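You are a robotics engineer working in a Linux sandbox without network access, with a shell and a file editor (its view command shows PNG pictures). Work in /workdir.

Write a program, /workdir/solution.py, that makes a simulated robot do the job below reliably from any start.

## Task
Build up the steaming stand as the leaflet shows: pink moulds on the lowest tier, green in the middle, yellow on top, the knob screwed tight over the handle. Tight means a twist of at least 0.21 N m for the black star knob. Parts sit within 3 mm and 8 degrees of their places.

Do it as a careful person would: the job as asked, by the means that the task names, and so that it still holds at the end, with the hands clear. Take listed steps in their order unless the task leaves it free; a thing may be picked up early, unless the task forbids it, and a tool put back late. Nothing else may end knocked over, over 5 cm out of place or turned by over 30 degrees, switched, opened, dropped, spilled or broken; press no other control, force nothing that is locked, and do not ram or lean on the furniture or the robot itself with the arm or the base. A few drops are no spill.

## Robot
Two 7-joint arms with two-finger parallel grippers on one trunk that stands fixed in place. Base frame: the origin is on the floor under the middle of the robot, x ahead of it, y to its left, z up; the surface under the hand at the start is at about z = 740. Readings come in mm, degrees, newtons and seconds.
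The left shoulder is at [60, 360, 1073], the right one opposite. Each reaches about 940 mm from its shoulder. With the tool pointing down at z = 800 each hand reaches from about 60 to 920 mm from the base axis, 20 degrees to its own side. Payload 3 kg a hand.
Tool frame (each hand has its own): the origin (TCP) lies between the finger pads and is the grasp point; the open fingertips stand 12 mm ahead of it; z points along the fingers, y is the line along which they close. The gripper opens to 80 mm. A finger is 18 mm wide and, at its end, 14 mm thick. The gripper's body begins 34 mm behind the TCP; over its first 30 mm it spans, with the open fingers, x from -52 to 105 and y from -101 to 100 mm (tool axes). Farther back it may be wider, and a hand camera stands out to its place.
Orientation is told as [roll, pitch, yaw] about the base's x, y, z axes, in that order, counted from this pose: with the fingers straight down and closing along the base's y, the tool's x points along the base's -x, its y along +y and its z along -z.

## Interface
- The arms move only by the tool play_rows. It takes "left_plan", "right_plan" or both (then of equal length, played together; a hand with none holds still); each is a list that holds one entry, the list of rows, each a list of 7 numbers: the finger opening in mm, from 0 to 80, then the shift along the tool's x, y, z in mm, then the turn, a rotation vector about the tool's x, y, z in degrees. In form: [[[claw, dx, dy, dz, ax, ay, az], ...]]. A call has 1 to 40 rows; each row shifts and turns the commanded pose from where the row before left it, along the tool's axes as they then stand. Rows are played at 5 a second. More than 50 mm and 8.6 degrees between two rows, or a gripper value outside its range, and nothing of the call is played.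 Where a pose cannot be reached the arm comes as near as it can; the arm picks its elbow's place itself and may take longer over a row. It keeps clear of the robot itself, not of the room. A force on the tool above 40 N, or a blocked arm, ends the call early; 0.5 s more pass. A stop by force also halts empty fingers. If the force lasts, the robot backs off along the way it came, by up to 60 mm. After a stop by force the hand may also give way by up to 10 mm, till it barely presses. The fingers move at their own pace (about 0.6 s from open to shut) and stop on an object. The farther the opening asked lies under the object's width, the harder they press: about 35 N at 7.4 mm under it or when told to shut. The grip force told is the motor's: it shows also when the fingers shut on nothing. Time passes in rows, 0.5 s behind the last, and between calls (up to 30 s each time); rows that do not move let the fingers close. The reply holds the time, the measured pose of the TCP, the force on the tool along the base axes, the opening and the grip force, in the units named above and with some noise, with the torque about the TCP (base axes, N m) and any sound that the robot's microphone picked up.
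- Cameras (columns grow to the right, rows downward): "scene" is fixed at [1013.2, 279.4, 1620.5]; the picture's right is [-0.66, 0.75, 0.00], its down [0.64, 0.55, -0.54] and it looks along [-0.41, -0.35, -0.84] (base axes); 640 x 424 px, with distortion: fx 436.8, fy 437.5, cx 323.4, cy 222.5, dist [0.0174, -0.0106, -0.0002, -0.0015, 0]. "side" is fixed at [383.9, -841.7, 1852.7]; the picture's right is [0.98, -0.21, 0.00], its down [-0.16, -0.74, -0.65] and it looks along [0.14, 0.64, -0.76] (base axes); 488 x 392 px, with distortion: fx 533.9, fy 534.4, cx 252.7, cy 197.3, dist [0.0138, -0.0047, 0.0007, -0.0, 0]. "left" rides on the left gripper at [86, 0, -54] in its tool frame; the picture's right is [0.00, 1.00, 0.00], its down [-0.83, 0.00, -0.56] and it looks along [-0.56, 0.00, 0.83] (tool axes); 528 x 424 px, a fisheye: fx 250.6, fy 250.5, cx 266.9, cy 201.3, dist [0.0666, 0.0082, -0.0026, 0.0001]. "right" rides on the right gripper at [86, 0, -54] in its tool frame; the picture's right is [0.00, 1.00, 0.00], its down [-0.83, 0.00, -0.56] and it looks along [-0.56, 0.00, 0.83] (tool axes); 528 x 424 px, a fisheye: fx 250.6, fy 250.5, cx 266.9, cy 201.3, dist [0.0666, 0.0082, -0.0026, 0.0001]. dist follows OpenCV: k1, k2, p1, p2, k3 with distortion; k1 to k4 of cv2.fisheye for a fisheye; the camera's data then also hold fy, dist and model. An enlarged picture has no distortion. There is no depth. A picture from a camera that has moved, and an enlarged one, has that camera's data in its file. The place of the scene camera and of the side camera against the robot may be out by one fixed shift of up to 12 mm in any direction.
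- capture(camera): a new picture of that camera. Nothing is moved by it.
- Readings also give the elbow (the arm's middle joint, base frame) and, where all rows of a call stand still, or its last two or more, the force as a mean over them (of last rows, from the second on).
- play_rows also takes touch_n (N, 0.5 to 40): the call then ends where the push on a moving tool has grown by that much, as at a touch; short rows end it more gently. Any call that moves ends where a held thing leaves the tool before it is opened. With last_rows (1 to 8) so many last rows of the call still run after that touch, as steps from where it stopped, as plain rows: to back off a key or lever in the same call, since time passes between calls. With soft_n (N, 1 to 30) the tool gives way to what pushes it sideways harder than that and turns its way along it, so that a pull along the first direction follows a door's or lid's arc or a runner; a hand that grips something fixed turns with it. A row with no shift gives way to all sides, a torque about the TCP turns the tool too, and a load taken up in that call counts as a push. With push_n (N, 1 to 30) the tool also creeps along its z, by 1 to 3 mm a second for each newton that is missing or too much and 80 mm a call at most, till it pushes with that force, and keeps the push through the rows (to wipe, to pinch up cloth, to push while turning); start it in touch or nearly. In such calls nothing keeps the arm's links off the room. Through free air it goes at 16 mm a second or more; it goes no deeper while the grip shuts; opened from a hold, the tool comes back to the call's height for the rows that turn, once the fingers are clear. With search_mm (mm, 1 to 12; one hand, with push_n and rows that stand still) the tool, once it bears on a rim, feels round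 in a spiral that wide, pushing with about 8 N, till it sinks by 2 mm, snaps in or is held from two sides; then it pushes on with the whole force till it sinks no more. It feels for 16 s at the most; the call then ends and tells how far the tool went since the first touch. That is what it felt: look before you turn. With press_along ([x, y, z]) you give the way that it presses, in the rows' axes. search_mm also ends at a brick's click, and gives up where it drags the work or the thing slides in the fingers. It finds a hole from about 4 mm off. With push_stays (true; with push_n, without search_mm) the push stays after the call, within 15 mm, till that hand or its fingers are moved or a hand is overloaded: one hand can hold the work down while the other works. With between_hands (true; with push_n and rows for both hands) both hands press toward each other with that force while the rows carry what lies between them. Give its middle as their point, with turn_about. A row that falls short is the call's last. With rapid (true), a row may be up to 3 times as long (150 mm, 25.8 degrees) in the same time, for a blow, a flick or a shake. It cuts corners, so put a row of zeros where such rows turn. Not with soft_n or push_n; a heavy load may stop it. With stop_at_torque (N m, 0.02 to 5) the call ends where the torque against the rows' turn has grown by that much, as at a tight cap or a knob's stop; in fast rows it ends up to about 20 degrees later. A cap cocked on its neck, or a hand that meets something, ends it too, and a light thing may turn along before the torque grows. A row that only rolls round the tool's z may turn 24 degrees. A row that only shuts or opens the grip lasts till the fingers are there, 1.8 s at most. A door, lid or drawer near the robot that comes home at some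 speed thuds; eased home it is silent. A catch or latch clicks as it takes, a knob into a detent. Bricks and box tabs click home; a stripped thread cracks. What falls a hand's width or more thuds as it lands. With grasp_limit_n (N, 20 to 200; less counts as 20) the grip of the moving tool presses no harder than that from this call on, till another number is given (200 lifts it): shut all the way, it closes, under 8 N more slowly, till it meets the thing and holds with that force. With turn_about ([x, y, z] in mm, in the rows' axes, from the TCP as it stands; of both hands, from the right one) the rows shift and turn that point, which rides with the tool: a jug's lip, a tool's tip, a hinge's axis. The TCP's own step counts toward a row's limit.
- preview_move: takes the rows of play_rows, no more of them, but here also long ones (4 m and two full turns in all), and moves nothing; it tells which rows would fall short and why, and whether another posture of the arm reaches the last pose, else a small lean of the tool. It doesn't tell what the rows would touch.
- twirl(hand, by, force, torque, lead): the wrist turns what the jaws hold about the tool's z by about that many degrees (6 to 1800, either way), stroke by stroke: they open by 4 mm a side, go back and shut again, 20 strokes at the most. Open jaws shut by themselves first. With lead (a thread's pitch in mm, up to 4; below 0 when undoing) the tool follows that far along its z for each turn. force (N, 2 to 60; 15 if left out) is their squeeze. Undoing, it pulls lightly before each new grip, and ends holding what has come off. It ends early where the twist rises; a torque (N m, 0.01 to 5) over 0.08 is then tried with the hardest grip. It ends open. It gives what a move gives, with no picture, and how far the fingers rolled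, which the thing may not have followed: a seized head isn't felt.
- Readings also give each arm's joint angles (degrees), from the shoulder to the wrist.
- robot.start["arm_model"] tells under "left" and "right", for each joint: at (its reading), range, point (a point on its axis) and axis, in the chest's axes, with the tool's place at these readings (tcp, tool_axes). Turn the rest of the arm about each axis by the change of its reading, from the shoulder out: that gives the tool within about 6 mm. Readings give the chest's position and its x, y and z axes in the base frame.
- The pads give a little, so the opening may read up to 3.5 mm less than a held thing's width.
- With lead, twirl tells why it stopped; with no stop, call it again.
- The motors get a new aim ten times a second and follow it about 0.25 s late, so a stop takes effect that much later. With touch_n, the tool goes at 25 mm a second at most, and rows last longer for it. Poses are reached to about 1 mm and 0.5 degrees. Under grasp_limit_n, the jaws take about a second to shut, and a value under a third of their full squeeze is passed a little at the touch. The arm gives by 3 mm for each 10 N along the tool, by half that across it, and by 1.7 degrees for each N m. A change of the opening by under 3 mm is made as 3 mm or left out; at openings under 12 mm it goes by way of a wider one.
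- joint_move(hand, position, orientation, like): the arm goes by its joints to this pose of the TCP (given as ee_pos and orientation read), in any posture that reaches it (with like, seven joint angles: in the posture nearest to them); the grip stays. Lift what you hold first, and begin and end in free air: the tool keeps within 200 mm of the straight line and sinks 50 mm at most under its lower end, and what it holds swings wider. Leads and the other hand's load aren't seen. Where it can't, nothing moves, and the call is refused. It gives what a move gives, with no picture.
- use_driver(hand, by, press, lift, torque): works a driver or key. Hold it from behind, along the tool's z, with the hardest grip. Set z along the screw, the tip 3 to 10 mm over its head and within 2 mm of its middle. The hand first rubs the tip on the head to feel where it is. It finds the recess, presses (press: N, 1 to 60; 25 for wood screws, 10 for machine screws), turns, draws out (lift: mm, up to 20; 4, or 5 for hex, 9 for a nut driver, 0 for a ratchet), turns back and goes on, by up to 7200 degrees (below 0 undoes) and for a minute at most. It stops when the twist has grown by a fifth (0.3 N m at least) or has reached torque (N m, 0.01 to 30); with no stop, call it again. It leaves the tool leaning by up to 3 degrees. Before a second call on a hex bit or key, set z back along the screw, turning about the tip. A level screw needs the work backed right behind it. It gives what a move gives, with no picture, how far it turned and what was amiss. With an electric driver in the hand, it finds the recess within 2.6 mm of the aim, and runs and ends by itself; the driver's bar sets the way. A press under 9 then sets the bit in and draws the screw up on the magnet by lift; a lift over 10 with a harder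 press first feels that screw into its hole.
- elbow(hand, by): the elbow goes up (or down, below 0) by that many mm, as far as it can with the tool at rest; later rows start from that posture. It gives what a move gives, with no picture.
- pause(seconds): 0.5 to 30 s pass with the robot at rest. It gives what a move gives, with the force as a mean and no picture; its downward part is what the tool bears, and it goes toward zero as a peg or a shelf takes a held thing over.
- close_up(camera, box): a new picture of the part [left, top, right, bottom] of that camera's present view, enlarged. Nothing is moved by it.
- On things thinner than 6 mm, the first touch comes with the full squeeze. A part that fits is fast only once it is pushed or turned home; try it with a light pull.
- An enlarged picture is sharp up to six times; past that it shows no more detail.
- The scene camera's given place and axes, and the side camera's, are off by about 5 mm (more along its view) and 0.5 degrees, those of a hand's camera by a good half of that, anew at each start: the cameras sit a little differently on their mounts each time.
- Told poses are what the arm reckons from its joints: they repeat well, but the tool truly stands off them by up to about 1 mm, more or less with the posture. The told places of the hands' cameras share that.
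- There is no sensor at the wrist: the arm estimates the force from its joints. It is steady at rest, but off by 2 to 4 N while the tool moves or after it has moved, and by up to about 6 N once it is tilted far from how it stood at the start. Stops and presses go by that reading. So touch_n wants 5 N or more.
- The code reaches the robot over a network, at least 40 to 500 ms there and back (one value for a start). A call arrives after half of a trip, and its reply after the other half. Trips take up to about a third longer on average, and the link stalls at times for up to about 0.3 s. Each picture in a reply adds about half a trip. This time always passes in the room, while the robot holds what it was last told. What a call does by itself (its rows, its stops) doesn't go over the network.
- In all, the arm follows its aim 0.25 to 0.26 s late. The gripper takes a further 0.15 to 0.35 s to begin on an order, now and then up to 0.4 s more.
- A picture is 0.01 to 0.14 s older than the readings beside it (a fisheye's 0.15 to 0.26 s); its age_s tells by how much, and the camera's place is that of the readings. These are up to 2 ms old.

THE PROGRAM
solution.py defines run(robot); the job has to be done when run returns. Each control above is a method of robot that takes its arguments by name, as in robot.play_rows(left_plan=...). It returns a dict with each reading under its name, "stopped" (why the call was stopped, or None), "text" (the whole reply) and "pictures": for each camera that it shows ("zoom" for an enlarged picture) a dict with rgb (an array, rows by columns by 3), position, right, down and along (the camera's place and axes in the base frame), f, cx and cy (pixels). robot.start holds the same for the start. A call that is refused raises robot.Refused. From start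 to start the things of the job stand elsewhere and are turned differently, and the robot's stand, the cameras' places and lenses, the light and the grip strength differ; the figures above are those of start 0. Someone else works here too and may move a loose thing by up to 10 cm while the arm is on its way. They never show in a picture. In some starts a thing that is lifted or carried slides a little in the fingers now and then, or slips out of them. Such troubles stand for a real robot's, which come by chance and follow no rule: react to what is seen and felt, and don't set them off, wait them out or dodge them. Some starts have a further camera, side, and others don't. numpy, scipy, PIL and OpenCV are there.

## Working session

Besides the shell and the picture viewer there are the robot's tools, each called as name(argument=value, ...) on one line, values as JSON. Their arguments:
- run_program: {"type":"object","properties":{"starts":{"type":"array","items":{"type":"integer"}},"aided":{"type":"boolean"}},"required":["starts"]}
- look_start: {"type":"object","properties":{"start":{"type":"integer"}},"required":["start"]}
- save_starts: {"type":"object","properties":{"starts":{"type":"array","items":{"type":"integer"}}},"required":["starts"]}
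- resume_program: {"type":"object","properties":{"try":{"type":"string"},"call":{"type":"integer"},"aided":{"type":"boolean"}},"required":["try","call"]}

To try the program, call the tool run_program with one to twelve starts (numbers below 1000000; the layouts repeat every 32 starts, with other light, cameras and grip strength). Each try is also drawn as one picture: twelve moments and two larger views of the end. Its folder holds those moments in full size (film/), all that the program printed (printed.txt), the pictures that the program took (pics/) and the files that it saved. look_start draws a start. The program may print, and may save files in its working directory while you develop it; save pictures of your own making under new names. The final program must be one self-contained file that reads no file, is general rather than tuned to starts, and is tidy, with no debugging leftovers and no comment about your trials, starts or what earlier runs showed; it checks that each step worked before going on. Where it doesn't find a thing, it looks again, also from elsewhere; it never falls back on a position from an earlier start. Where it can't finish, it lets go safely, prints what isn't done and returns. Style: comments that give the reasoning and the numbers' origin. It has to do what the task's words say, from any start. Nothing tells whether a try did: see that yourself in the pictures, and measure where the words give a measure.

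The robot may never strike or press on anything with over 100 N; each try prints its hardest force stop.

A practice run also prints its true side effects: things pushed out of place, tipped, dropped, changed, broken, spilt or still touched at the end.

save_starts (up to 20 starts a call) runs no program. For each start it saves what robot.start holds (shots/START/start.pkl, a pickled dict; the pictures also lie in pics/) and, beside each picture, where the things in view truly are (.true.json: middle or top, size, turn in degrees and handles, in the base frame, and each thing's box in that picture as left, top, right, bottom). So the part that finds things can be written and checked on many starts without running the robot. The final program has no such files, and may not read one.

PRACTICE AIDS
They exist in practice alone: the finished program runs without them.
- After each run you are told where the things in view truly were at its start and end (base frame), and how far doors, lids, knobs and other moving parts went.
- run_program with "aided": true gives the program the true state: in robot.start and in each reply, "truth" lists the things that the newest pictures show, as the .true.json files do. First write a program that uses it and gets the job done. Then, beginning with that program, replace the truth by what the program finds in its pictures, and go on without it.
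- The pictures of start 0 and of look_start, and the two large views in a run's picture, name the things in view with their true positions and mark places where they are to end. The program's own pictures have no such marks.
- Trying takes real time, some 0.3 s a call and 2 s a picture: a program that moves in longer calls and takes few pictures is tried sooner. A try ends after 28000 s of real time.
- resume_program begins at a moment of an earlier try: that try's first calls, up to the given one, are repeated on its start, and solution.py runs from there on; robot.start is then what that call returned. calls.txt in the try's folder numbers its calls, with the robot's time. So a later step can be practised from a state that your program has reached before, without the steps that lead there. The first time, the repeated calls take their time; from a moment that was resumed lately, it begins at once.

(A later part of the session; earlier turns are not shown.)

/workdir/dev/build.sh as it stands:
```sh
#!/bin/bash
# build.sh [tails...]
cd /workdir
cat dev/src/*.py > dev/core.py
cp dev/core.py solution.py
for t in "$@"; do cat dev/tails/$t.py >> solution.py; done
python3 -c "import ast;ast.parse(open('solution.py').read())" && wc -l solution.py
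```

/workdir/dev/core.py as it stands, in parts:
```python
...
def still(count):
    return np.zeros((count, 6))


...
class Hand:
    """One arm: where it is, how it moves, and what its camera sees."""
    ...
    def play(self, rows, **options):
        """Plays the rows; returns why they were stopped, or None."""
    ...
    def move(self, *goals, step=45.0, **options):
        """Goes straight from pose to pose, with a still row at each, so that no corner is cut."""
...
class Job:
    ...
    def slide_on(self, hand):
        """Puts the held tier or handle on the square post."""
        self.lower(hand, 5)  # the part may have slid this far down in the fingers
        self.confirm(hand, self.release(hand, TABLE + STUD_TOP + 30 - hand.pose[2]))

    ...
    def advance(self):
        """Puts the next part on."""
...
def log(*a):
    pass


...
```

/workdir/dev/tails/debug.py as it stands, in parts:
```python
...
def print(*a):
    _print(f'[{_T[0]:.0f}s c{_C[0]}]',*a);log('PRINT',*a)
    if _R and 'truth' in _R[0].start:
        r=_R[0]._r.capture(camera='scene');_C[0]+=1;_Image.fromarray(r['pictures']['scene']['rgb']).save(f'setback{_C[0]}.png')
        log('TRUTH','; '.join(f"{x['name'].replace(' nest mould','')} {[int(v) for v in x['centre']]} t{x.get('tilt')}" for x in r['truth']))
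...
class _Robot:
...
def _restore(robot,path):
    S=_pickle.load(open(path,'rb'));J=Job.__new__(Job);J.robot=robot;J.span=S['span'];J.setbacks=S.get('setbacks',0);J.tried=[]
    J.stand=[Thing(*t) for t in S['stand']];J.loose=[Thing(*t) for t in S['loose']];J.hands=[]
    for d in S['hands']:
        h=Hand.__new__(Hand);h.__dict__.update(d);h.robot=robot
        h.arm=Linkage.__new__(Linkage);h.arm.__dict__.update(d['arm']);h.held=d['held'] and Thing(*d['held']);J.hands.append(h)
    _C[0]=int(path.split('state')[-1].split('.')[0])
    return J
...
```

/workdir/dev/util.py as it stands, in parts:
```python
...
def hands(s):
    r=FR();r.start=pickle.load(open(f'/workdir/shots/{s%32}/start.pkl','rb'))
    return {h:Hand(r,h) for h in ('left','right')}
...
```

```bash
cd /workdir; sed -n '/== slide_on c288/,$p' runs/025_start5/log.txt | cut -c1-260 | head -50;  sed -n '/== slide_on c288/,$p' runs/025_start5/log.txt | tail -32 | cut -c1-200
```

```text
== slide_on c288 t=515 left
  play c289 left 11  -> [651.6   50.7  965.35  13.34  35.1 ] w 24.5 F [ 1.1 -1.   0.6] J [ 20  20  10 114 -58  31 -91] 
fit 125 left handle 1 m 0.68 s 0.83 at [651.99  50.26 944.26] yaw 13.55 lean 0.48 d [-0.78 -0.69 -3.54]
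fit 126 left handle 1 m 0.67 s 0.84 at [653.13  50.9  947.62] yaw 13.4 lean 0.39 d [ 0.36 -0.05 -0.18]
fit 127 left post 1 m 0.96 s 0.92 at [700.02  31.5  740.  ] yaw 12.25 lean 0.0 d [ 0.5   1.64 -0.  ]
  play c292 left 5  -> [699.9   31.7  959.85  11.97  35.3 ] w 24.5 F [ 0.  -0.6  0.8] J [ 20  28  10 103 -56  32 -96] 
  play c293 left 2 {'touch_n': 7.0} -> [699.6   31.9  934.65  11.9   34.9 ] w 24.8 F [-0.6 -0.7  0.9] J [ 20  31  10 103 -58  31 -94] stopped in row 1 (left hand): TOUCH
left 7.56
   CALL play_rows {'push_n': 8, 'search_mm': 2.5, 'press_along': [-0.572145873445516, -0.0, 0.8201518758737723]} | None | left joints allow a turn about the tool's z of: [120.0, -280.0] the left tool went since the first touch: [1.6, 0.9, -0.7]
  play c294 left 2 {'push_n': 8, 'search_mm': 2.5} -> [700.5   32.6  922.25  12.02  35.3 ] w 24.8 F [3.4 2.7 8.2] J [ 21  32   9 102 -60  30 -92] 
  play c295 left 6 {'push_n': 1} -> [700.    32.2  922.45  12.1   35.  ] w 24.8 F [3.  1.  1.5] J [ 21  32   9 102 -59  30 -92] 
  play c296 left 2 {'touch_n': 7.0} -> [699.4   32.   925.65  12.31  35.  ] w 24.8 F [ 3.8  0.8 -2.3] J [ 21  32   9 102 -59  31 -92] 
left -1.44
  play c297 left 1  -> [699.5   32.1  925.45  12.31  35.  ] w 55.8 F [ 0.5 -1.  -0.6] J [ 21  32   9 102 -59  31 -92] 
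  play c298 left 1  -> [699.5   32.1  925.45  12.31  35.  ] w 55.8 F [ 0.4 -1.1 -0.6] J [ 21  32   9 102 -59  31 -92] 
  play c299 left 2  -> [698.1   29.9  967.15  11.88  35.2 ] w 55.8 F [-0.3 -0.4  0.8] J [ 19  28  11 103 -55  33 -97] 
   PRED [-0.  0. -0. -0.  0.  0.  0.] miss [-1.4  -2.2   2.35 -0.43  0.2 ]
fit 128 left handle 1 m 0.78 s 0.96 at [700.75  31.89 906.21] yaw 12.59 lean 1.02 d [0.74 0.39 0.21]
on 0.78 [0.74 0.39 0.21] 1.02 0.34
== advance c300 t=546
== pick c300 t=546 right ('knob', array([ 580.34, -127.77,  740.  ]))
  play c301 left 23  -> [ 379.2   499.7  1050.75  180.      0.4 ] w 55.8 F [0.3 1.1 1. ] J [-13 -35 -10 155  -7  61 -18] 
  play c302 right 12  -> [ 579.   -126.9   814.74  180.5     0.2 ] w 45.8 F [ 0.9 -1.6  1.6] J [ 47  30 -22 122  20  32  10] 
fit 129 right knob 1 m 0.97 s 1.0 at [ 579.08 -128.16  740.  ] yaw -0.03 lean 0.0 d [-0.01 -0.39 -0.  ]
  play c304 right 2  -> [ 579.5  -128.7   799.54  180.      0.1 ] w 45.8 F [ 0.5 -2.   1.4] J [ 46  32 -20 122  22  30   9] 
  play c305 right 2 {'touch_n': 7.0} -> [ 579.1  -128.1   760.44  180.      0.1 ] w 45.8 F [ 0.7 -2.1  1.8] J [ 43  37 -17 120  24  26   8] 
  play c306 right 1  -> [ 578.8  -127.8   760.34  180.     -0.1 ] w 29.0 F [ 0.2 -2.3  1.6] J [ 43  37 -17 120  24  26   7] 
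  play c307 right 1  -> [ 578.8  -127.8   760.34  180.     -0.1 ] w 29.0 F [ 0.3 -2.2  1.6] J [ 43  37 -17 120  24  26   7] 
== screw_on c307 t=561 right
  play c308 right 13  -> [745.2  -17.8  966.94 132.3   -0.4 ] w 29.0 F [-0.1 -2.1 -0.5] J [ 44  51 -29  62  22  72  65] 
fit 130 right knob 1 m 0.86 s 0.93 at [745.82 -17.58 947.49] yaw -47.58 lean 0.41 d [0.3  0.46 0.89]
fit 131 right knob 1 m 0.85 s 0.93 at [745.85 -17.58 947.48] yaw -47.42 lean 0.4 d [0.33 0.46 0.87]
fit 132 right post 1 m 0.95 s 0.88 at [700.21  33.2  740.  ] yaw 10.44 lean 0.0 d [ 0.19  1.7  -0.  ]
  play c311 right 5  -> [699.7   32.7  959.14 130.4    0.2 ] w 29.0 F [ 1.5 -0.5  1.1] J [ 51  48 -30  69  24  69  70] 
  play c312 right 2 {'touch_n': 7.0} -> [699.7   32.7  947.24 130.4    0.1 ] w 29.0 F [ 0.4 -1.2  2.9] J [ 51  48 -30  70  24  68  70] stopped in row 1 (right hand): TOUCH
left 8.39
   CALL play_rows {'stop_at_torque': 0.3, 'push_n': 15, 'push_stays': True} | None | right joints allow a turn about the tool's z of: [40.0, -310.0]
  play c313 right 4 {'stop_at_torque': 0.3, 'push_n': 15, 'push_stays': True} -> [699.8   32.8  947.14 116.4    0.1 ] w 29.0 F [-3.3 -3.  14. ] J [ 52  49 -32  70  25  68  84] 
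  play c314 right 6 {'push_n': 1} -> [699.8   32.8  947.14 116.4    0.1 ] w 29.0 F [ 0.7 -0.6 -1.1] J [ 52  49 -32  70  25  68  84] 
  play c315 right 1  -> [699.9   32.7  948.34 116.4    0.1 ] w 46.0 F [-0.1 -1.1  0.6] J [ 52  49 -32  70  25  68  84] 
  play c316 right 1  -> [699.9   32.7  948.24 116.4    0.1 ] w 46.0 F [-0.1 -1.   0.6] J [ 52  49 -32  70  25  68  84] 
  play c317 right 13  -> [700.3   32.3  948.34 386.9   -0.1 ] w 46.0 F [1.2 0.1 1.3] J [  23   45   13   70  -10   66 -171] 
  play c318 right 2  -> [699.1   33.6  946.24 386.5    0.2 ] w 46.0 F [ 1.  -1.2  0.8] J [  23   45   12   71  -10   65 -170] 
  play c319 right 1  -> [699.5   32.5  946.24 386.4    0.2 ] w 29.0 F [ 1.2 -3.1  2. ] J [  23   45   12   71  -10   65 -170] 
  play c320 right 1  -> [699.5   32.5  946.24 386.4    0.2 ] w 29.0 F [ 1.3 -3.2  1.9] J [  23   45   12   71  -10   65 -170] 
   CALL play_rows {'stop_at_torque': 0.3, 'push_n': 15, 'push_stays': True} | None | right joints allow a turn about the tool's z of: [50.0, -300.0]
  play c321 right 15 {'stop_at_torque': 0.3, 'push_n': 15, 'push_stays': True} -> [700.1   32.9  945.24 132.2   -0.5 ] w 29.0 F [-1.1 -5.7 15.2] J [ 48  47 -25  70  19  66  70] 
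  play c322 right 6 {'push_n': 1} -> [700.    32.9  945.24 132.3   -0.5 ] w 29.0 F [ 3.3 -3.   1.5] J [ 48  47 -25  70  19  66  70] 
  play c323 right 1  -> [699.3   33.3  945.64 132.3    0.  ] w 46.0 F [-0.5 -0.8  1.1] J [ 48  47 -25  70  20  67  70] 
  play c324 right 1  -> [699.4   33.3  945.54 132.3    0.  ] w 46.0 F [-0.5 -0.8  1.2] J [ 48  47 -25  70  20  67  70] 
  play c393 right 13 {'stop_at_torque': 0.3, 'push_n': 15, 'push_stays': True} -> [699.8   33.1  940.24 241.4   -0.1 ] w 29.0 F [ 0.2 -0.8  3.3] J [ 25  45  10  71  -8  64 -26] stopped in row 10 (righ
  play c394 right 7 {'push_n': 15, 'push_stays': True} -> [700.6   34.8  939.84 236.2   -0.3 ] w 29.0 F [-2.4 -3.1 14.7] J [ 25  45   9  71  -8  64 -21] 
  play c395 right 1 {'push_n': 15, 'push_stays': True} -> [700.5   34.8  939.84 234.6   -0.4 ] w 29.0 F [ 0.7 -3.1 15.8] J [ 26  45   9  71  -7  64 -20] 
  play c396 right 1 {'push_n': 15, 'push_stays': True} -> [700.4   35.1  939.84 232.7   -0.3 ] w 29.0 F [-0.9 -3.4 13.7] J [ 26  45   9  71  -7  64 -18] 
  play c397 right 1 {'push_n': 15, 'push_stays': True} -> [700.7   35.2  939.84 230.2   -0.4 ] w 29.0 F [-1.4 -1.7 15.6] J [ 26  45   8  71  -7  64 -15] 
  play c398 right 1 {'push_n': 15, 'push_stays': True} -> [700.4   34.5  939.74 228.3   -0.5 ] w 29.0 F [-3.2 -2.9 16. ] J [ 26  45   8  71  -6  64 -14] 
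  play c399 right 1 {'push_n': 15, 'push_stays': True} -> [700.7   34.5  939.74 226.4   -0.5 ] w 29.0 F [-1.2 -3.5 14.9] J [ 26  45   8  71  -6  64 -12] 
  play c400 right 1 {'push_n': 15, 'push_stays': True} -> [700.7   34.7  939.74 224.4   -0.5 ] w 29.0 F [ 3.1 -2.1 14.7] J [ 27  45   7  71  -6  64 -10] 
  play c401 right 1 {'push_n': 15, 'push_stays': True} -> [700.7   35.2  939.74 222.7   -0.4 ] w 29.0 F [-1.6 -5.2 16. ] J [27 45  7 71 -6 64 -8] 
  play c402 right 1 {'push_n': 15, 'push_stays': True} -> [700.2   34.7  939.64 220.2   -0.4 ] w 29.0 F [-0.7 -3.  14. ] J [27 45  7 71 -6 64 -6] 
  play c403 right 6 {'push_n': 1} -> [699.9   33.7  939.64 219.5   -0.2 ] w 29.0 F [2.7 0.2 1.4] J [27 45  7 71 -5 64 -5] 
  play c404 right 1  -> [699.9   33.5  940.74 219.5   -0.2 ] w 46.0 F [-0.6 -1.6  2.5] J [27 45  7 71 -5 64 -5] 
  play c405 right 1  -> [699.9   33.5  940.64 219.5   -0.2 ] w 46.0 F [-0.6 -1.6  2.3] J [27 45  7 71 -5 64 -5] 
  play c406 right 1  -> [700.    33.2  940.44 235.7   -0.2 ] w 46.0 F [0.1 0.1 1.4] J [ 25  45   9  71  -8  64 -21] 
  play c407 right 1  -> [700.1   33.   940.44 233.5   -0.2 ] w 46.0 F [ 0.2 -1.   0.9] J [ 26  45   9  71  -7  64 -18] 
  play c408 right 1  -> [700.    33.1  940.44 231.6   -0.2 ] w 46.0 F [ 0.5 -2.4  0.8] J [ 26  45   9  71  -7  64 -17] 
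  play c409 right 1  -> [700.2   32.5  940.24 229.2   -0.2 ] w 46.0 F [ 0.8 -1.5  0.9] J [ 26  45   8  71  -7  64 -15] 
  play c410 right 1  -> [700.2   32.5  940.24 227.4   -0.2 ] w 46.0 F [ 1.4 -1.3  1.6] J [ 26  45   8  71  -6  64 -13] 
  play c411 right 1  -> [699.2   33.5  940.24 225.5   -0.2 ] w 46.0 F [ 0.8 -1.6  1.1] J [ 26  45   8  71  -6  64 -11] 
  play c412 right 1  -> [699.7   33.3  940.34 223.5   -0.2 ] w 46.0 F [ 0.8 -0.8  0.4] J [27 45  7 71 -6 64 -9] 
  play c413 right 1  -> [699.7   33.3  940.34 221.4   -0.2 ] w 46.0 F [ 0.2 -0.3  1.1] J [27 45  7 71 -6 64 -7] 
  play c414 right 1  -> [699.6   33.3  940.34 219.5   -0.2 ] w 46.0 F [ 0.9 -0.7  1. ] J [27 45  7 71 -5 64 -5] 
twist 0.4 -0.16
  play c415 right 2  -> [700.1   33.3  981.14 219.6   -0.2 ] w 46.0 F [-0.8 -0.7  1.6] J [27 43  7 69 -5 68 -6] 
fit 133 right knob 1 m 0.94 s 1.0 at [700.43  35.32 919.73] yaw 40.52 lean 0.29 d [0.22 2.11 0.33]
on 0.94 [0.22 2.11 0.33] 0.29 30.08
== free_hands c416 t=734
  play c417 right 2  -> [699.5   33.5  994.34 219.6    0.  ] w 46.0 F [-0.3 -1.   1.2] J [27 42  7 67 -5 70 -6] 
  play c418 right 15  -> [ 378.3  -498.9  1049.44  179.8    -0.2 ] w 80.0 F [ 0.3 -1.3  1.1] J [ -6 -36 -16 155 -11  60 -14] 
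  play c419 left 2  -> [ 380.4   499.8  1049.35  179.9     0.1 ] w 79.8 F [-0.8  1.   1.7] J [-13 -35 -10 155  -7  60 -18] 
PRINT Done: all parts are on the stand, and the knob is tight.
TRUTH steaming stand base [700, 34, 837] t0; pink [738, 76, 775] t0; pink [663, -8, 775] t0; pink [658, 73, 775] t0; pink [743, -4, 775] t0; steaming tier [701, 34, 837] t0; green [742, -5, 821] t0; g
```

```bash
cd /workdir; cat > dev/tails/t4.py <<'EOF'

def run(robot):
    robot=_Robot(robot);J=_restore(robot,'/workdir/runs/025_start5/state288.pkl')
    p=Hand.play
    def spy(self,rows,**o):
        r=p(self,rows,**o)
        if np.hypot(*(self.pose[:2]-J.stand[0].at[:2]))<20 and (len(rows)>1 or o): robot.capture(camera='scene')
        return r
    Hand.play=spy
    J.slide_on(J.hands[1]);J.advance()
EOF
dev/build.sh debug t4
```

```text
1545 solution.py
```

resume_program(try="025_start5", call=288, aided=true)

```text
start 5: the program ran to its end; ended at 737 s after 188 calls; force stops 0; side effects: none; picture: runs/030_start5/film.png
truly, at the start (base frame, mm): steaming stand base middle [699.0, 31.0, 837.0], turned -79.0 degrees; pink nest mould middle [611.0, 165.0, 753.0], turned -90.0 degrees; pink nest mould middle [801.0, -243.0, 753.0], turned -30.0 degrees; pink nest mould middle [781.0, 255.0, 753.0], turned 44.0 degrees; pink nest mould middle [481.0, -22.0, 753.0], turned 25.0 degrees; steaming tier middle [901.0, 150.0, 763.0], turned -90.0 degrees; green nest mould middle [679.0, 256.0, 753.0], turned -68.0 degrees; green nest mould middle [549.0, -228.0, 753.0], turned 89.0 degrees; green nest mould middle [781.0, -125.0, 753.0], turned 44.0 degrees; green nest mould middle [781.0, 165.0, 753.0], turned 111.0 degrees; steaming tier middle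 [901.0, -110.0, 763.0], turned -90.0 degrees; yellow nest mould middle [452.0, 212.0, 753.0], turned 29.0 degrees; yellow nest mould middle [682.0, -120.0, 753.0], turned -9.0 degrees; yellow nest mould middle [931.0, -250.0, 753.0], turned -61.0 degrees; yellow nest mould middle [696.0, 165.0, 753.0], turned 111.0 degrees; wooden lifting handle middle [514.0, 59.0, 747.0], turned -172.0 degrees
truly, at the end (base frame, mm): steaming stand base middle [703.0, 35.0, 837.0], turned -80.0 degrees; pink nest mould middle [671.0, -12.0, 775.0], turned -32.0 degrees; pink nest mould middle [656.0, 67.0, 775.0], turned 4.0 degrees; pink nest mould middle [750.0, 2.0, 775.0], turned 24.0 degrees; steaming tier middle [703.0, 35.0, 837.0], turned -80.0 degrees; green nest mould middle [750.0, 3.0, 821.0], turned 85.0 degrees; green nest mould middle [738.0, 83.0, 827.0], turned 129.0 degrees; green nest mould middle [657.0, 67.0, 821.0], turned -129.0 degrees; green nest mould middle [657.0, -21.0, 830.0], turned -124.0 degrees; steaming tier middle [703.0, 35.0, 883.0], turned 6.0 degrees; yellow nest mould middle [747.0, -1.0, 867.0], turned 54.0 degrees; yellow nest mould middle [681.0, 4.0, 876.0], turned -34.0 degrees; yellow nest mould middle [659.0, 70.0, 867.0], turned -38.0 degrees; yellow nest mould middle [738.0, 79.0, 867.0], turned 73.0 degrees; wooden lifting handle middle [702.0, 35.0, 913.0], turned -170.0 degrees; black star knob middle [703.0, 35.0, 930.0], turned 28.0 degrees
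```

```bash
cd /workdir; grep -E 'play c|WATCH' runs/030_start5/log.txt | sed -e 's/ J \[.*//' -e 's/g[0-9]:dz[69] t[0-9]* dyaw-\?[012]\b//g' | grep -B1 WATCH | grep -v '^--' | cut -c1-170 | awk 'NR<40 || NR>120'
```

```text
  play c289 left 11  -> [651.    52.1  962.25  13.5   35.2 ] w 24.8 F [ 0.9 -1.1  0.8]
   WATCH c290 BAD base [699.  31.] -79.0 tier:z837 t0 y2 |  |  | tier:z883 t0 y1
   WATCH c291 BAD base [699.  31.] -79.0 tier:z837 t0 y2 |  |  | tier:z883 t0 y1
  play c292 left 5  -> [699.    30.6  956.95  12.73  35.6 ] w 24.8 F [-0.4 -0.5  0.2]
   WATCH c293 BAD base [699.  31.] -79.0 tier:z837 t0 y2 |  |  | tier:z883 t0 y1 | handle:z949 t1 y2
  play c294 left 2 {'touch_n': 7.0} -> [698.8   32.3  933.05  12.57  35.5 ] w 24.8 F [ 0.  -1.  -0.6]
   WATCH c295 BAD base [699.  31.] -79.0 tier:z837 t0 y2 |  |  | tier:z883 t0 y1 | handle:z925 t1 y2
  play c296 left 2 {'push_n': 8, 'search_mm': 2.5} -> [700.5   32.6  920.05  12.08  35.9 ] w 24.8 F [2.3 4.  8.9]
   WATCH c297 BAD base [702.  33.] -77.0 tier:z837 t0 y0 |  |  | tier:z883 t0 y-2 | y0:dz0 t0 dyaw-5 | y3:dz9 t0 dyaw9 | y2:dz0 t0 dyaw24 | y1:dz0 t0 dyaw-16 | handle:z91
  play c298 left 6 {'push_n': 1} -> [700.    32.4  920.25  13.16  35.4 ] w 24.8 F [0.7 3.8 0.7]
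   WATCH c299 BAD base [702.  33.] -77.0 tier:z837 t0 y0 |  |  | tier:z883 t0 y-2 | y3:dz9 t0 dyaw0 | handle:z913 t0 y0
  play c300 left 2 {'touch_n': 7.0} -> [699.9   31.7  923.65  12.72  35.3 ] w 24.8 F [ 1.1  2.5 -1.2]
   WATCH c301 BAD base [702.  33.] -77.0 tier:z837 t0 y0 |  |  | tier:z883 t0 y-2 | y3:dz9 t0 dyaw0 | handle:z916 t0 y0
  play c304 left 2  -> [698.    28.4  966.85  12.54  35.5 ] w 55.8 F [-0.2 -0.7  0.3]
   WATCH c305 BAD base [702.  32.] -77.0 tier:z837 t0 y0 |  |  | tier:z883 t0 y-2 | y3:dz9 t0 dyaw-1 | handle:z913 t0 y0
   WATCH c306 BAD base [702.  32.] -77.0 tier:z837 t0 y0 |  |  | tier:z883 t0 y-2 | y3:dz9 t0 dyaw0 | handle:z913 t0 y0
  play c308 right 12  -> [ 581.8  -128.    817.14  180.3    -0.1 ] w 45.8 F [ 0.4 -1.5  0.2]
   WATCH c309 BAD base [702.  32.] -77.0 tier:z837 t0 y0 |  |  | tier:z883 t0 y-2 | y3:dz9 t0 dyaw0 | handle:z913 t0 y0
  play c314 right 13  -> [744.8  -17.5  966.04 132.1   -0.  ] w 29.0 F [0.4 0.2 1.8]
   WATCH c315 BAD base [702.  32.] -77.0 tier:z837 t0 y0 |  |  | tier:z883 t0 y-2 | y3:dz9 t0 dyaw0 | handle:z913 t0 y0
   WATCH c316 BAD base [702.  32.] -77.0 tier:z837 t0 y0 |  |  | tier:z883 t0 y-2 | y3:dz9 t0 dyaw0 | handle:z913 t0 y0
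  play c317 right 5  -> [700.4   32.2  959.54 132.9    0.1 ] w 29.0 F [ 1.1 -2.   1.9]
   WATCH c318 BAD base [702.  32.] -77.0 tier:z837 t0 y0 |  |  | tier:z883 t0 y-2 | y3:dz9 t0 dyaw0 | handle:z913 t0 y0
  play c319 right 2 {'touch_n': 7.0} -> [701.7   32.2  947.34 132.9    0.  ] w 29.0 F [2.4 0.4 1.8]
   WATCH c320 BAD base [702.  32.] -77.0 tier:z837 t0 y0 |  |  | tier:z883 t0 y-2 | y3:dz9 t0 dyaw0 | handle:z913 t0 y0
  play c321 right 4 {'stop_at_torque': 0.3, 'push_n': 15, 'push_stays': True} -> [701.6   32.2  947.24 117.4    0.  ] w 29.0 F [-1.3 -4.4 14.5]
   WATCH c322 BAD base [702.  32.] -77.0 tier:z837 t0 y0 |  |  | tier:z883 t0 y-2 | y3:dz9 t0 dyaw0 | handle:z913 t0 y0
  play c323 right 6 {'push_n': 1} -> [701.6   32.2  947.24 117.4    0.  ] w 29.0 F [ 2.6 -2.2  0.5]
   WATCH c324 BAD base [701.  32.] -77.0 tier:z837 t0 y0 |  |  | tier:z883 t0 y-2 | y3:dz9 t0 dyaw0 | handle:z913 t0 y0
  play c327 right 13  -> [701.3   32.8  947.74 388.     0.  ] w 46.0 F [ 0.1 -1.1  0.8]
   WATCH c328 BAD base [701.  32.] -77.0 tier:z837 t0 y0 |  |  | tier:z883 t0 y-2 | y3:dz9 t0 dyaw0 | handle:z913 t0 y0
  play c329 right 2  -> [701.9   31.8  947.44 387.7    0.  ] w 46.0 F [ 0.  -1.2  0.5]
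   WATCH c330 BAD base [701.  32.] -77.0 tier:z837 t0 y0 |  |  | tier:z883 t0 y-2 | y3:dz9 t0 dyaw0 | handle:z913 t0 y0
  play c333 right 15 {'stop_at_torque': 0.3, 'push_n': 15, 'push_stays': True} -> [701.8   32.7  946.54 132.6   -0.2 ] w 29.0 F [-2.7 -0.1 15.2]
   WATCH c334 BAD base [702.  33.] -78.0 tier:z837 t0 y0 |  |  | tier:z883 t0 y-2 | y3:dz9 t0 dyaw1 | handle:z913 t0 y1
  play c335 right 6 {'push_n': 1} -> [701.7   32.6  946.54 132.7   -0.2 ] w 29.0 F [0.8 1.8 1.2]
   WATCH c336 BAD base [702.  32.] -78.0 tier:z837 t0 y0 |  |  | tier:z883 t0 y-2 | y3:dz9 t0 dyaw0 | handle:z913 t0 y1
  play c339 right 11  -> [702.1   32.1  947.54 357.6    0.1 ] w 46.0 F [ 0.7 -2.4  0.3]
   WATCH c340 BAD base [702.  33.] -77.0 tier:z837 t0 y-1 |  |  | tier:z883 t0 y-3 | y3:dz9 t0 dyaw-1 | handle:z913 t0 y0
   WATCH c456 BAD base [703.  36.] -76.0 tier:z837 t0 y0 |  |  | tier:z883 t0 y-5 | y3:dz9 t0 dyaw0 | handle:z913 t0 y-1
  play c457 right 1 {'push_n': 15, 'push_stays': True} -> [703.3   35.4  939.94 232.9   -0.7 ] w 29.0 F [ 1.7 -2.5 14.5]
   WATCH c458 BAD base [703.  35.] -77.0 tier:z837 t0 y0 |  |  | tier:z883 t0 y-5 | y3:dz9 t0 dyaw0 | handle:z913 t0 y-1
  play c459 right 1 {'push_n': 15, 'push_stays': True} -> [703.3   35.7  939.94 230.5   -0.7 ] w 29.0 F [ 1.2 -2.  15.4]
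   WATCH c460 BAD base [703.  36.] -79.0 tier:z837 t0 y0 |  |  | tier:z883 t0 y-4 | y3:dz9 t0 dyaw0 | handle:z913 t0 y0 | knob:z930 t0 y18
  play c461 right 6 {'push_n': 1} -> [702.7   34.9  940.04 229.8   -0.6 ] w 29.0 F [ 4.5 -0.3  1.2]
   WATCH c462 BAD base [703.  35.] -80.0 tier:z837 t0 y0 |  |  | tier:z883 t0 y-4 | y3:dz9 t0 dyaw1 | handle:z913 t0 y0 | knob:z930 t0 y18
  play c474 right 2  -> [702.8   34.5  980.54 229.8   -0.6 ] w 46.0 F [-0.2 -1.7  2.2]
   WATCH c475 BAD base [703.  35.] -80.0 tier:z837 t0 y0 |  |  | tier:z883 t0 y-4 | y3:dz9 t0 dyaw0 | handle:z913 t0 y0 | knob:z930 t0 y18
   WATCH c476 BAD base [703.  35.] -80.0 tier:z837 t0 y0 |  |  | tier:z883 t0 y-4 | y3:dz9 t0 dyaw0 | handle:z913 t0 y0 | knob:z930 t0 y18
```

```bash
cd /workdir; cat > dev/tails/t4.py <<'EOF'

def run(robot):
    robot=_Robot(robot);J=_restore(robot,'/workdir/runs/025_start5/state288.pkl')
    h=J.hands[1];h.move(np.array([700,32,1000,12,35.]));p0=h.pose.copy();A=h.axes.copy();cum=np.zeros(3)
    def go(d,n=1,tail=0,**o):
        nonlocal cum
        cum=cum+d;h.play(np.vstack([np.tile(np.r_[A.T@np.array(d,float)/n,0,0,0],(n,1)),still(tail)]),**o)
        log('E',np.array(d,float),n,tail,'err',h.pose[:3]-p0[:3]-cum,h.pose[3:]-p0[3:],'F',h.force)
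    for k in range(3): go((0,0,0))
    for k in range(6): go((0,0,-2))
    for k in range(6): go((0.5,0,0))
    for k in range(6): go((0,-0.5,0))
    for k in range(4): go((0,0,2),1,3)
    for k in range(4): go((0,0,-0.1),1,1)
    for k in range(4): go((0,0,30*(-1)**k),1,1)
    for k in range(4): go((0,0,30*(-1)**k),8,1)
    for k in range(4): go((0,0,-4),1,1,touch_n=7)
EOF
dev/build.sh debug t4
```

```text
1552 solution.py
```

resume_program(try="025_start5", call=288, aided=true)

```text
start 5: the program ran to its end; ended at 562 s after 42 calls; force stops 0; side effects: ss yellow1 on the floor; ss yellow2 on the floor; ss handle is still touched; picture: runs/031_start5/film.png
truly, at the start (base frame, mm): steaming stand base middle [699.0, 31.0, 837.0], turned -79.0 degrees; pink nest mould middle [611.0, 165.0, 753.0], turned -90.0 degrees; pink nest mould middle [801.0, -243.0, 753.0], turned -30.0 degrees; pink nest mould middle [781.0, 255.0, 753.0], turned 44.0 degrees; pink nest mould middle [481.0, -22.0, 753.0], turned 25.0 degrees; steaming tier middle [901.0, 150.0, 763.0], turned -90.0 degrees; green nest mould middle [679.0, 256.0, 753.0], turned -68.0 degrees; green nest mould middle [549.0, -228.0, 753.0], turned 89.0 degrees; green nest mould middle [781.0, -125.0, 753.0], turned 44.0 degrees; green nest mould middle [781.0, 165.0, 753.0], turned 111.0 degrees; steaming tier middle [901.0, -110.0, 763.0], turned -90.0 degrees; yellow nest mould middle [452.0, 212.0, 753.0], turned 29.0 degrees; yellow nest mould middle [682.0, -120.0, 753.0], turned -9.0 degrees; yellow nest mould middle [931.0, -250.0, 753.0], turned -61.0 degrees; yellow nest mould middle [696.0, 165.0, 753.0], turned 111.0 degrees; wooden lifting handle middle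 [514.0, 59.0, 747.0], turned -172.0 degrees
truly, at the end (base frame, mm): steaming stand base middle [688.0, 44.0, 837.0], turned -91.0 degrees; pink nest mould middle [727.0, 83.0, 775.0], turned 28.0 degrees; pink nest mould middle [648.0, 4.0, 775.0], turned -44.0 degrees; pink nest mould middle [647.0, 84.0, 775.0], turned -5.0 degrees; pink nest mould middle [726.0, 4.0, 775.0], turned 15.0 degrees; steaming tier middle [687.0, 44.0, 837.0], turned -90.0 degrees; green nest mould middle [709.0, 4.0, 830.0], turned 21.0 degrees; green nest mould middle [916.0, 85.0, 753.0], turned 80.0 degrees; green nest mould middle [700.0, 138.0, 753.0], turned -122.0 degrees; green nest mould middle [577.0, -212.0, 753.0], turned 49.0 degrees; steaming tier middle [688.0, 44.0, 883.0], turned -8.0 degrees; yellow nest mould middle [971.0, -26.0, 753.0], turned -146.0 degrees; yellow nest mould middle [-366.0, -930.0, 13.0], turned 82.0 degrees; yellow nest mould middle [457.0, -1433.0, 27.0], turned -87.0 degrees; yellow nest mould middle [916.0, 10.0, 753.0], turned 33.0 degrees; wooden lifting handle middle [702.0, 31.0, 968.0], turned -160.0 degrees
```

```bash
cd /workdir; grep -E '^E ' runs/031_start5/log.txt | cut -c1-170
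```

```text
E [0. 0. 0.] 1 0 err [-0.3 -0.3  1.3] [0. 0.] F [ 0.3 -0.6 -0.2]
E [0. 0. 0.] 1 0 err [-0.3 -0.3  1.2] [0. 0.] F [ 0.2 -0.6 -0.1]
E [0. 0. 0.] 1 0 err [-0.3 -0.3  1.2] [0. 0.] F [ 0.4 -0.7 -0.1]
E [ 0.  0. -2.] 1 0 err [-0.4 -0.4  1. ] [ 0.06 -0.  ] F [ 0.5 -0.4  1.2]
E [ 0.  0. -2.] 1 0 err [-0.4 -0.3  0.9] [0. 0.] F [ 0.6 -0.4  1. ]
E [ 0.  0. -2.] 1 0 err [-0.4 -0.2  1.3] [0. 0.] F [ 0.7 -0.8  0.9]
E [ 0.  0. -2.] 1 0 err [-0.3 -0.5  1.2] [0. 0.] F [ 0.6 -1.1  1.4]
E [ 0.  0. -2.] 1 0 err [-0.2 -0.6  1. ] [0. 0.] F [ 0.8 -0.9  1.3]
E [ 0.  0. -2.] 1 0 err [-0.3 -0.3  1.1] [0. 0.] F [ 0.5 -0.5  1.6]
E [0.5 0.  0. ] 1 0 err [-0.7 -0.2  1.1] [0. 0.] F [ 0.5 -0.6  1.7]
E [0.5 0.  0. ] 1 0 err [-1.2 -0.2  1.1] [0. 0.] F [ 0.5 -0.5  1.6]
E [0.5 0.  0. ] 1 0 err [-0.4 -0.2  1. ] [0. 0.] F [ 0.5 -0.5  0.6]
E [0.5 0.  0. ] 1 0 err [-0.9 -0.2  1.1] [0. 0.] F [ 0.4 -0.5  0.5]
E [0.5 0.  0. ] 1 0 err [-1.4 -0.2  1.1] [0. 0.] F [ 0.3 -0.5  0.5]
E [0.5 0.  0. ] 1 0 err [-0.3  0.1  0.8] [0. 0.] F [-0.1 -0.5  0.1]
E [ 0.  -0.5  0. ] 1 0 err [-0.3  0.5  1. ] [0. 0.] F [-0.3 -0.6  0.1]
E [ 0.  -0.5  0. ] 1 0 err [-1.2 -0.1  1.2] [0. 0.] F [ 0.  -0.3  0. ]
E [ 0.  -0.5  0. ] 1 0 err [-0.5 -0.1  0.9] [0. 0.] F [ 0.2 -0.2  0.3]
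E [ 0.  -0.5  0. ] 1 0 err [-0.8 -0.5  1. ] [0. 0.] F [ 0.7 -0.3  0.5]
E [ 0.  -0.5  0. ] 1 0 err [-0.8  0.1  1. ] [0. 0.] F [ 0.7 -0.4  0.5]
E [ 0.  -0.5  0. ] 1 0 err [-1.  -1.   0.7] [0. 0.] F [0.8 0.3 0.2]
E [0. 0. 2.] 1 3 err [-0.2 -0.3  0.9] [0. 0.] F [ 0.9  0.2 -0.2]
E [0. 0. 2.] 1 3 err [-0.4 -0.3  1. ] [0. 0.] F [ 0.4  0.  -0.9]
E [0. 0. 2.] 1 3 err [-0.3 -0.3  0.8] [0. 0.] F [ 0.3 -0.2 -0.9]
E [0. 0. 2.] 1 3 err [-0.5 -0.3  1.2] [0. 0.] F [ 0.2 -0.6 -0.5]
E [ 0.   0.  -0.1] 1 1 err [-0.5 -0.3  1.3] [0. 0.] F [ 0.2 -0.7 -0.6]
E [ 0.   0.  -0.1] 1 1 err [-0.5 -0.3  1.4] [0. 0.] F [ 0.3 -0.6 -0.5]
E [ 0.   0.  -0.1] 1 1 err [-0.5 -0.3  1.5] [0. 0.] F [ 0.4 -0.6 -0.6]
E [ 0.   0.  -0.1] 1 1 err [-0.5 -0.3  1.6] [0. 0.] F [ 0.3 -0.5 -0.6]
E [ 0.  0. 30.] 1 1 err [-0.6 -0.7  1. ] [ 0.03 -0.2 ] F [-0.1 -1.  -0.3]
E [  0.   0. -30.] 1 1 err [-0.8 -0.8  0.8] [ 0.03 -0.2 ] F [-0.2 -0.5  0.9]
E [ 0.  0. 30.] 1 1 err [-0.7 -0.8  1.1] [ 0.03 -0.2 ] F [-0.7 -2.1  0.3]
E [  0.   0. -30.] 1 1 err [-0.8 -0.5  1. ] [ 0.03 -0.2 ] F [ 0.9 -1.1  0.7]
E [ 0.  0. 30.] 8 1 err [-0.4 -0.2  1.5] [ 0.03 -0.2 ] F [-0.5 -1.4 -0.6]
E [  0.   0. -30.] 8 1 err [-0.9 -0.5  1.6] [ 0.03 -0.2 ] F [-0.2 -0.5  0.6]
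E [ 0.  0. 30.] 8 1 err [0.  0.  1.4] [ 0.03 -0.2 ] F [-0.2 -0.8 -0.3]
E [  0.   0. -30.] 8 1 err [-0.3 -0.4  1.2] [ 0.03 -0.2 ] F [-0.7 -0.4  1.5]
E [ 0.  0. -4.] 1 1 err [-0.2 -0.2  0.9] [ 0.03 -0.2 ] F [-0.2 -0.2  2.1]
E [ 0.  0. -4.] 1 1 err [ 0.1 -0.2  0.5] [ 0.03 -0.2 ] F [0.2 0.1 1.8]
E [ 0.  0. -4.] 1 1 err [-0.2 -0.3  1.6] [ 0.03 -0.2 ] F [-0.4  0.   1.9]
E [ 0.  0. -4.] 1 1 err [-0.2 -0.2  1.3] [ 0.03 -0.2 ] F [0.4 0.1 1.7]
```

```bash
cd /workdir; grep -h -o 'the force on the tool changed.*' runs/*/log.txt runs/*/printed.txt 2>/dev/null | sort | uniq -c | sort -rn | head -3 | cut -c1-500; grep -h -E '^left ' runs/025_*/log.txt runs/014*/log.txt | tr '\n' ' '; echo; grep -h -E 'mould off' runs/025_*/log.txt | tr -d '[]' | awk '{print $3,$4,$5}' | python3 -c "
import sys,numpy as np
a=np.loadtxt(sys.stdin);print(len(a),a.mean(0),a.std(0))"; for s in 8 9 27; do grep -E 'fit [0-9]+ (left|right) tier [1-5] ' runs/025_start$s/log.txt | awk '$7<0.6 && $9>0.14 {printf "%s:%s(%s) ", $2,$7,$5}' | cut -c1-400; echo; done
```

```text
      2 the force on the tool changed by as much as was asked; the commanded pose now lies on the row's line, as far along as the tool got
      1 the force on the tool changed by as much as was asked; the commanded pose now lies on the row's line, as far along as the tool got dict_keys(['stopped', 'text', 'clock', 'left_ee_pos', 'left_orientation', 'left_force', 'left_moment', 'left_gripper_width', 'left_grip_force', 'left_joint angles', 'left_elbow', 'right_ee_pos', 'right_orientation', 'right_force', 'right_moment', 'right_gripper_width', 'right_grip_force', 'right_joint angles', 'right_elbow', "left joints allow a turn about th
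left 0.2 left 0.54 left 0.51 left 0.02 left 7.56 left -1.44 left 8.39 left 0.15 left 0.05 left 0.34 left 0.28 left 0.17 left 0.19 left -0.14 left 7.26 
45 [ 0.60288889 -0.13866667 43.88844444] [1.65032337 1.59230455 1.20243633]
54:0.52(2) 59:0.48(3) 66:0.58(3) 72:0.56(4) 79:0.45(4) 88:0.51(4) 105:0.53(2) 115:0.58(3) 116:0.57(3) 117:0.39(3) 118:0.24(3) 119:0.4(3) 120:0.31(3) 121:0.29(3) 122:0.58(3) 128:0.53(3) 129:0.46(3) 136:0.59(3) 137:0.58(3) 142:0.5(4) 144:0.48(4) 145:0.43(4) 146:0.29(4) 147:0.18(4) 149:0.56(4) 150:0.31(4) 151:0.49(4) 152:0.33(4) 153:0.38(4) 154:0.32(4) 155:0.52(4) 156:0.36(4) 157:0.25(4) 158:0.19(4) 

50:0.47(1) 55:0.57(2) 56:0.31(2) 63:0.56(2) 70:0.56(2) 71:0.15(2) 78:0.5(2) 86:0.54(2) 91:0.55(3) 92:0.28(3) 99:0.54(3) 106:0.53(3) 107:0.21(3) 132:0.45(1) 137:0.58(2) 141:0.35(3) 142:0.26(3) 152:0.44(3) 157:0.52(4) 158:0.18(4) 159:0.46(4) 160:0.27(4) 161:0.48(4) 162:0.35(4) 163:0.21(4) 164:0.46(4) 174:0.21(4) 175:0.4(4) 176:0.21(4) 178:0.23(4) 179:0.22(4) 186:0.21(4) 188:0.33(4) 189:0.42(4) 190:0

73:0.56(5) 74:0.26(5) 75:0.28(5) 76:0.12(1) 77:0.2(1) 78:0.58(5) 80:0.13(1) 81:0.15(1) 83:0.15(1) 84:0.15(1) 99:0.47(2) 100:0.51(2) 101:0.59(2) 114:0.35(3) 116:0.32(3) 117:0.52(3) 118:0.52(3) 119:0.38(3) 122:0.22(3) 123:0.42(3) 124:0.52(3) 125:0.32(3) 128:0.51(3) 129:0.38(3) 135:0.48(3) 136:0.26(3) 137:0.21(3) 138:0.38(3) 139:0.32(3) 140:0.43(3) 141:0.26(3) 142:0.39(3) 144:0.23(3) 145:0.27(3) 146:
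```

```bash
cd /workdir; cat dev/replay.py; grep -B3 -A12 'slipped' runs/025_start27/log.txt | cut -c1-220 | head -40; grep -B6 -A3 'met something' runs/025_start8/log.txt | cut -c1-420;  grep -B6 -A3 'was stopped' runs/025_start27/log.txt | cut -c1-520
```

```text
import sys,pickle,numpy as np,cv2
sys.path.insert(0,'/workdir/dev')
from core import *
import core
np.set_printoptions(suppress=True,precision=2,linewidth=170)
class H: pass
def replay(path):
    pic,tool,side,mount,bias,brown,things,spread,others,bearing=pickle.load(open(path,'rb'))
    h=H();h.side=side;h.mount=mount;h.bias=bias;h.brown=brown;h.pose=np.r_[tool[0],0,0];h.axes=tool[1];h.width=tool[2]
    v=View(pic,h)
    return v,[Thing(*t) for t in things],spread,[Thing(*t) for t in others],bearing
def over(v,things,others=None,scale=2,box=None,text='',pts=None):
    im=(255*(v.rgb/255.)**0.6).astype(np.uint8)
    im=cv2.resize(im,None,fx=scale,fy=scale,interpolation=cv2.INTER_CUBIC)
    P=v.outline(things,others)[0] if pts is None else pts
    for u,w in (v.project(P)+0.5)*scale-0.5:
        if abs(u)<5000 and abs(w)<5000: cv2.circle(im,(int(u*8),int(w*8)),10,(0,255,255),-1,cv2.LINE_AA,3)
    if box is not None:
        l,t,r,b=[int(x*scale) for x in box];im=im[t:b,l:r].copy()
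    cv2.putText(im,text,(4,18),0,0.55,(255,255,0),1,cv2.LINE_AA)
    return im
def save(ims,path='/workdir/view/a.png',cols=3):
    from PIL import Image
    h=max(i.shape[0] for i in ims);w=max(i.shape[1] for i in ims)
    rows=(len(ims)+cols-1)//cols
    out=np.zeros((rows*h,min(cols,len(ims))*w,3),np.uint8)
    for k,i in enumerate(ims): out[k//cols*h:k//cols*h+i.shape[0],k%cols*w:k%cols*w+i.shape[1]]=i
    Image.fromarray(out).save(path)
  play c180 right 1  -> [ 904.5  -224.9   778.53  338.53   50.1 ] w 21.2 F [-1.   0.3  1.6] J [  3  73  12  56 -88  29 -83] 
== slide_on c180 t=355 right
  play c181 right 16  -> [ 903.9  -225.2   912.23  338.63   50.2 ] w 0.0 F [ 0.3 -0.5  1.4] J [ -1  56  18  68 -82  32 -91] ?
PRINT Setback: the tier slipped out of the fingers.
TRUTH steaming stand base [734, -42, 837] t0; pink [770, 1, 775] t0; pink [778, -78, 775] t0; pink [697, -86, 775] t0; pink [690, -6, 775] t0; steaming tier [734, -42, 837] t0; green [770, 1, 821] t0; green [698, -85, 82
== free_hands c182 t=357
  play c183 right 1  -> [ 903.9  -225.    911.83  338.53   50.1 ] w 16.0 F [-0.2 -0.8  2.2] J [ -1  56  17  68 -82  32 -91] 
  play c184 right 1  -> [ 904.   -225.    911.93  338.53   50.1 ] w 16.0 F [-0.2 -0.9  2.1] J [ -1  56  17  68 -82  32 -91] 
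  play c185 right 3  -> [ 904.1  -225.5   994.93  338.61   50.1 ] w 16.0 F [ 0.2 -1.7  1.4] J [ -3  49  20  71 -76  36 -98] 
  play c186 right 8  -> [675.9  -42.6  983.13 360.19  25.1 ] w 79.6 F [-1.1 -0.1  1.3] J [ -10   29   42  106  -52   39 -117] 
fit 73 right tier 5 m 0.56 s 0.73 at [733.88 -41.57 814.  ] yaw -174.69 lean 0.0 d [-0.03  0.65 -0.  ]
fit 74 right tier 5 m 0.26 s 0.47 at [ 891.29 -204.45  814.  ] yaw 145.67 lean 0.0 d [ 1.87  2.27 -0.  ]
fit 75 right tier 5 m 0.28 s 0.31 at [719.11 322.94 814.  ] yaw -156.41 lean 0.0 d [-2.31  0.91 -0.  ]
fit 76 right tier 1 m 0.12 s 0.94 at [734.94 -42.12 860.  ] yaw 87.72 lean 0.0 d [-0.2   0.55 -0.  ]
fit 77 right tier 1 m 0.2 s 0.67 at [731.85 -40.77 919.  ] yaw 50.2 lean 0.0 d [-2.04 -1.85 -0.  ]
  play c189 right 9  -> [622.7   47.7  984.33 299.64  24.8 ] w 79.6 F [ 0.4 -0.7  1.5] J [ 18  38  32  82 -44  78 -59] 
== pick c274 t=624 right ('yellow mould', array([ 555.31, -286.77,  740.  ]))
  play c275 left 15  -> [ 380.6   500.5  1051.14  180.      0.1 ] w 63.8 F [0.9 0.3 0. ] J [ -7 -36 -16 154 -11  61 -15] 
  play c276 right 9  -> [ 557.9  -286.4   821.02  179.96   34.9 ] w 63.5 F [-0.3  0.4 -0.1] J [ -8  35  16 108  -4  73  11] 
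fit 107 right yellow mould 1 m 0.86 s 1.0 at [ 552.09 -287.6   740.  ] yaw -0.0 lean 0.0 d [ 0.52 -0.83  0.  ]
  play c278 right 2  -> [ 553.9  -288.3   807.12  179.9    34.8 ] w 63.5 F [ 0.3 -0.3  0.8] J [ -8  36  15 108  -5  71  11] 
  play c279 right 2 {'touch_n': 7.0} -> [ 553.6  -287.9   781.62  179.94   34.9 ] w 63.5 F [-0.8  0.1  1.3] J [ -8  39  16 108  -6  69  12] stopped in row 1 (right hand): TOUCH
PRINT Setback: the fingers met something on their way down to the yellow mould.
TRUTH steaming stand base [723, -23, 837] t0; pink [682, 15, 775] t0; pink [685, -64, 775] t0; pink [765, -61, 775] t0; pink [762, 19, 775] t0; steaming tier [723, -23, 883] t1; green [547, -221, 753] t0; green [682, 15, 821] t0; green [765, -61, 821] t0; green [764, 17, 827] t20; steaming tier [724, -22, 837] t0; yellow [693, 202, 753] t0; yellow [681, 14, 866] t1; yellow [552, -286, 753] t0; yellow [759, 19, 866] t
== free_hands c280 t=637
  play c281 right 6  -> [ 553.9  -287.6   994.92  179.9    34.7 ] w 63.5 F [-1.1  0.3 -0.2] J [-10  18  18 104   0  92  10] 
fit 134 right yellow mould 1 m 0.38 s 1.0 at [687.64 -77.7  854.  ] yaw -0.0 lean 0.0 d [2.63 0.11 0.  ]
view 132 right [ 643.46  -37.31 1071.12] missing {} cpu 0.73
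== advance c287 t=550
== relay c287 t=550 ('yellow mould', array([733.43, -99.31, 740.  ]))
== pick c287 t=550 right ('yellow mould', array([733.43, -99.31, 740.  ]))
  play c288 right 30  -> [ 745.6  -100.5   851.63  120.53   46.88] w 63.8 F [-2.3  2.8  4.6] J [-5 62 26 64 23 72 58] stopped in row 30 (right hand): the force on the tool passed its limit at 48 N (the readings are from after the stop); the commanded pose is now the measured one
PRINT Setback: the right arm was stopped on its way: stopped in row 30 (right hand): the force on the tool passed its limit at 48 N (the readings are from after the stop); the commanded pose is now the measured one.
TRUTH steaming stand base [736, -43, 837] t0; pink [773, -1, 775] t0; pink [781, -80, 775] t0; pink [700, -87, 775] t0; pink [693, -8, 775] t0; steaming tier [737, -43, 837] t0; green [776, 4, 827] t27; green [700, -86, 821] t0; green [781, -80, 821] t0; green [694, -7, 821] t0; steaming tier [736, -43, 883] t2; yellow [480, 79, 753] t0; yellow [690, -6, 875] t15; yellow [689, -73, 877] t2; yellow [770, 3, 873] t25; wooden lifting handle [521, -17, 747] t0
== free_hands c289 t=560
  play c290 right 5  -> [ 747.1  -102.1   995.63  120.2    47.11] w 63.8 F [-0.1 -0.7  0.3] J [-4 55 26 55 23 88 71] 
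```

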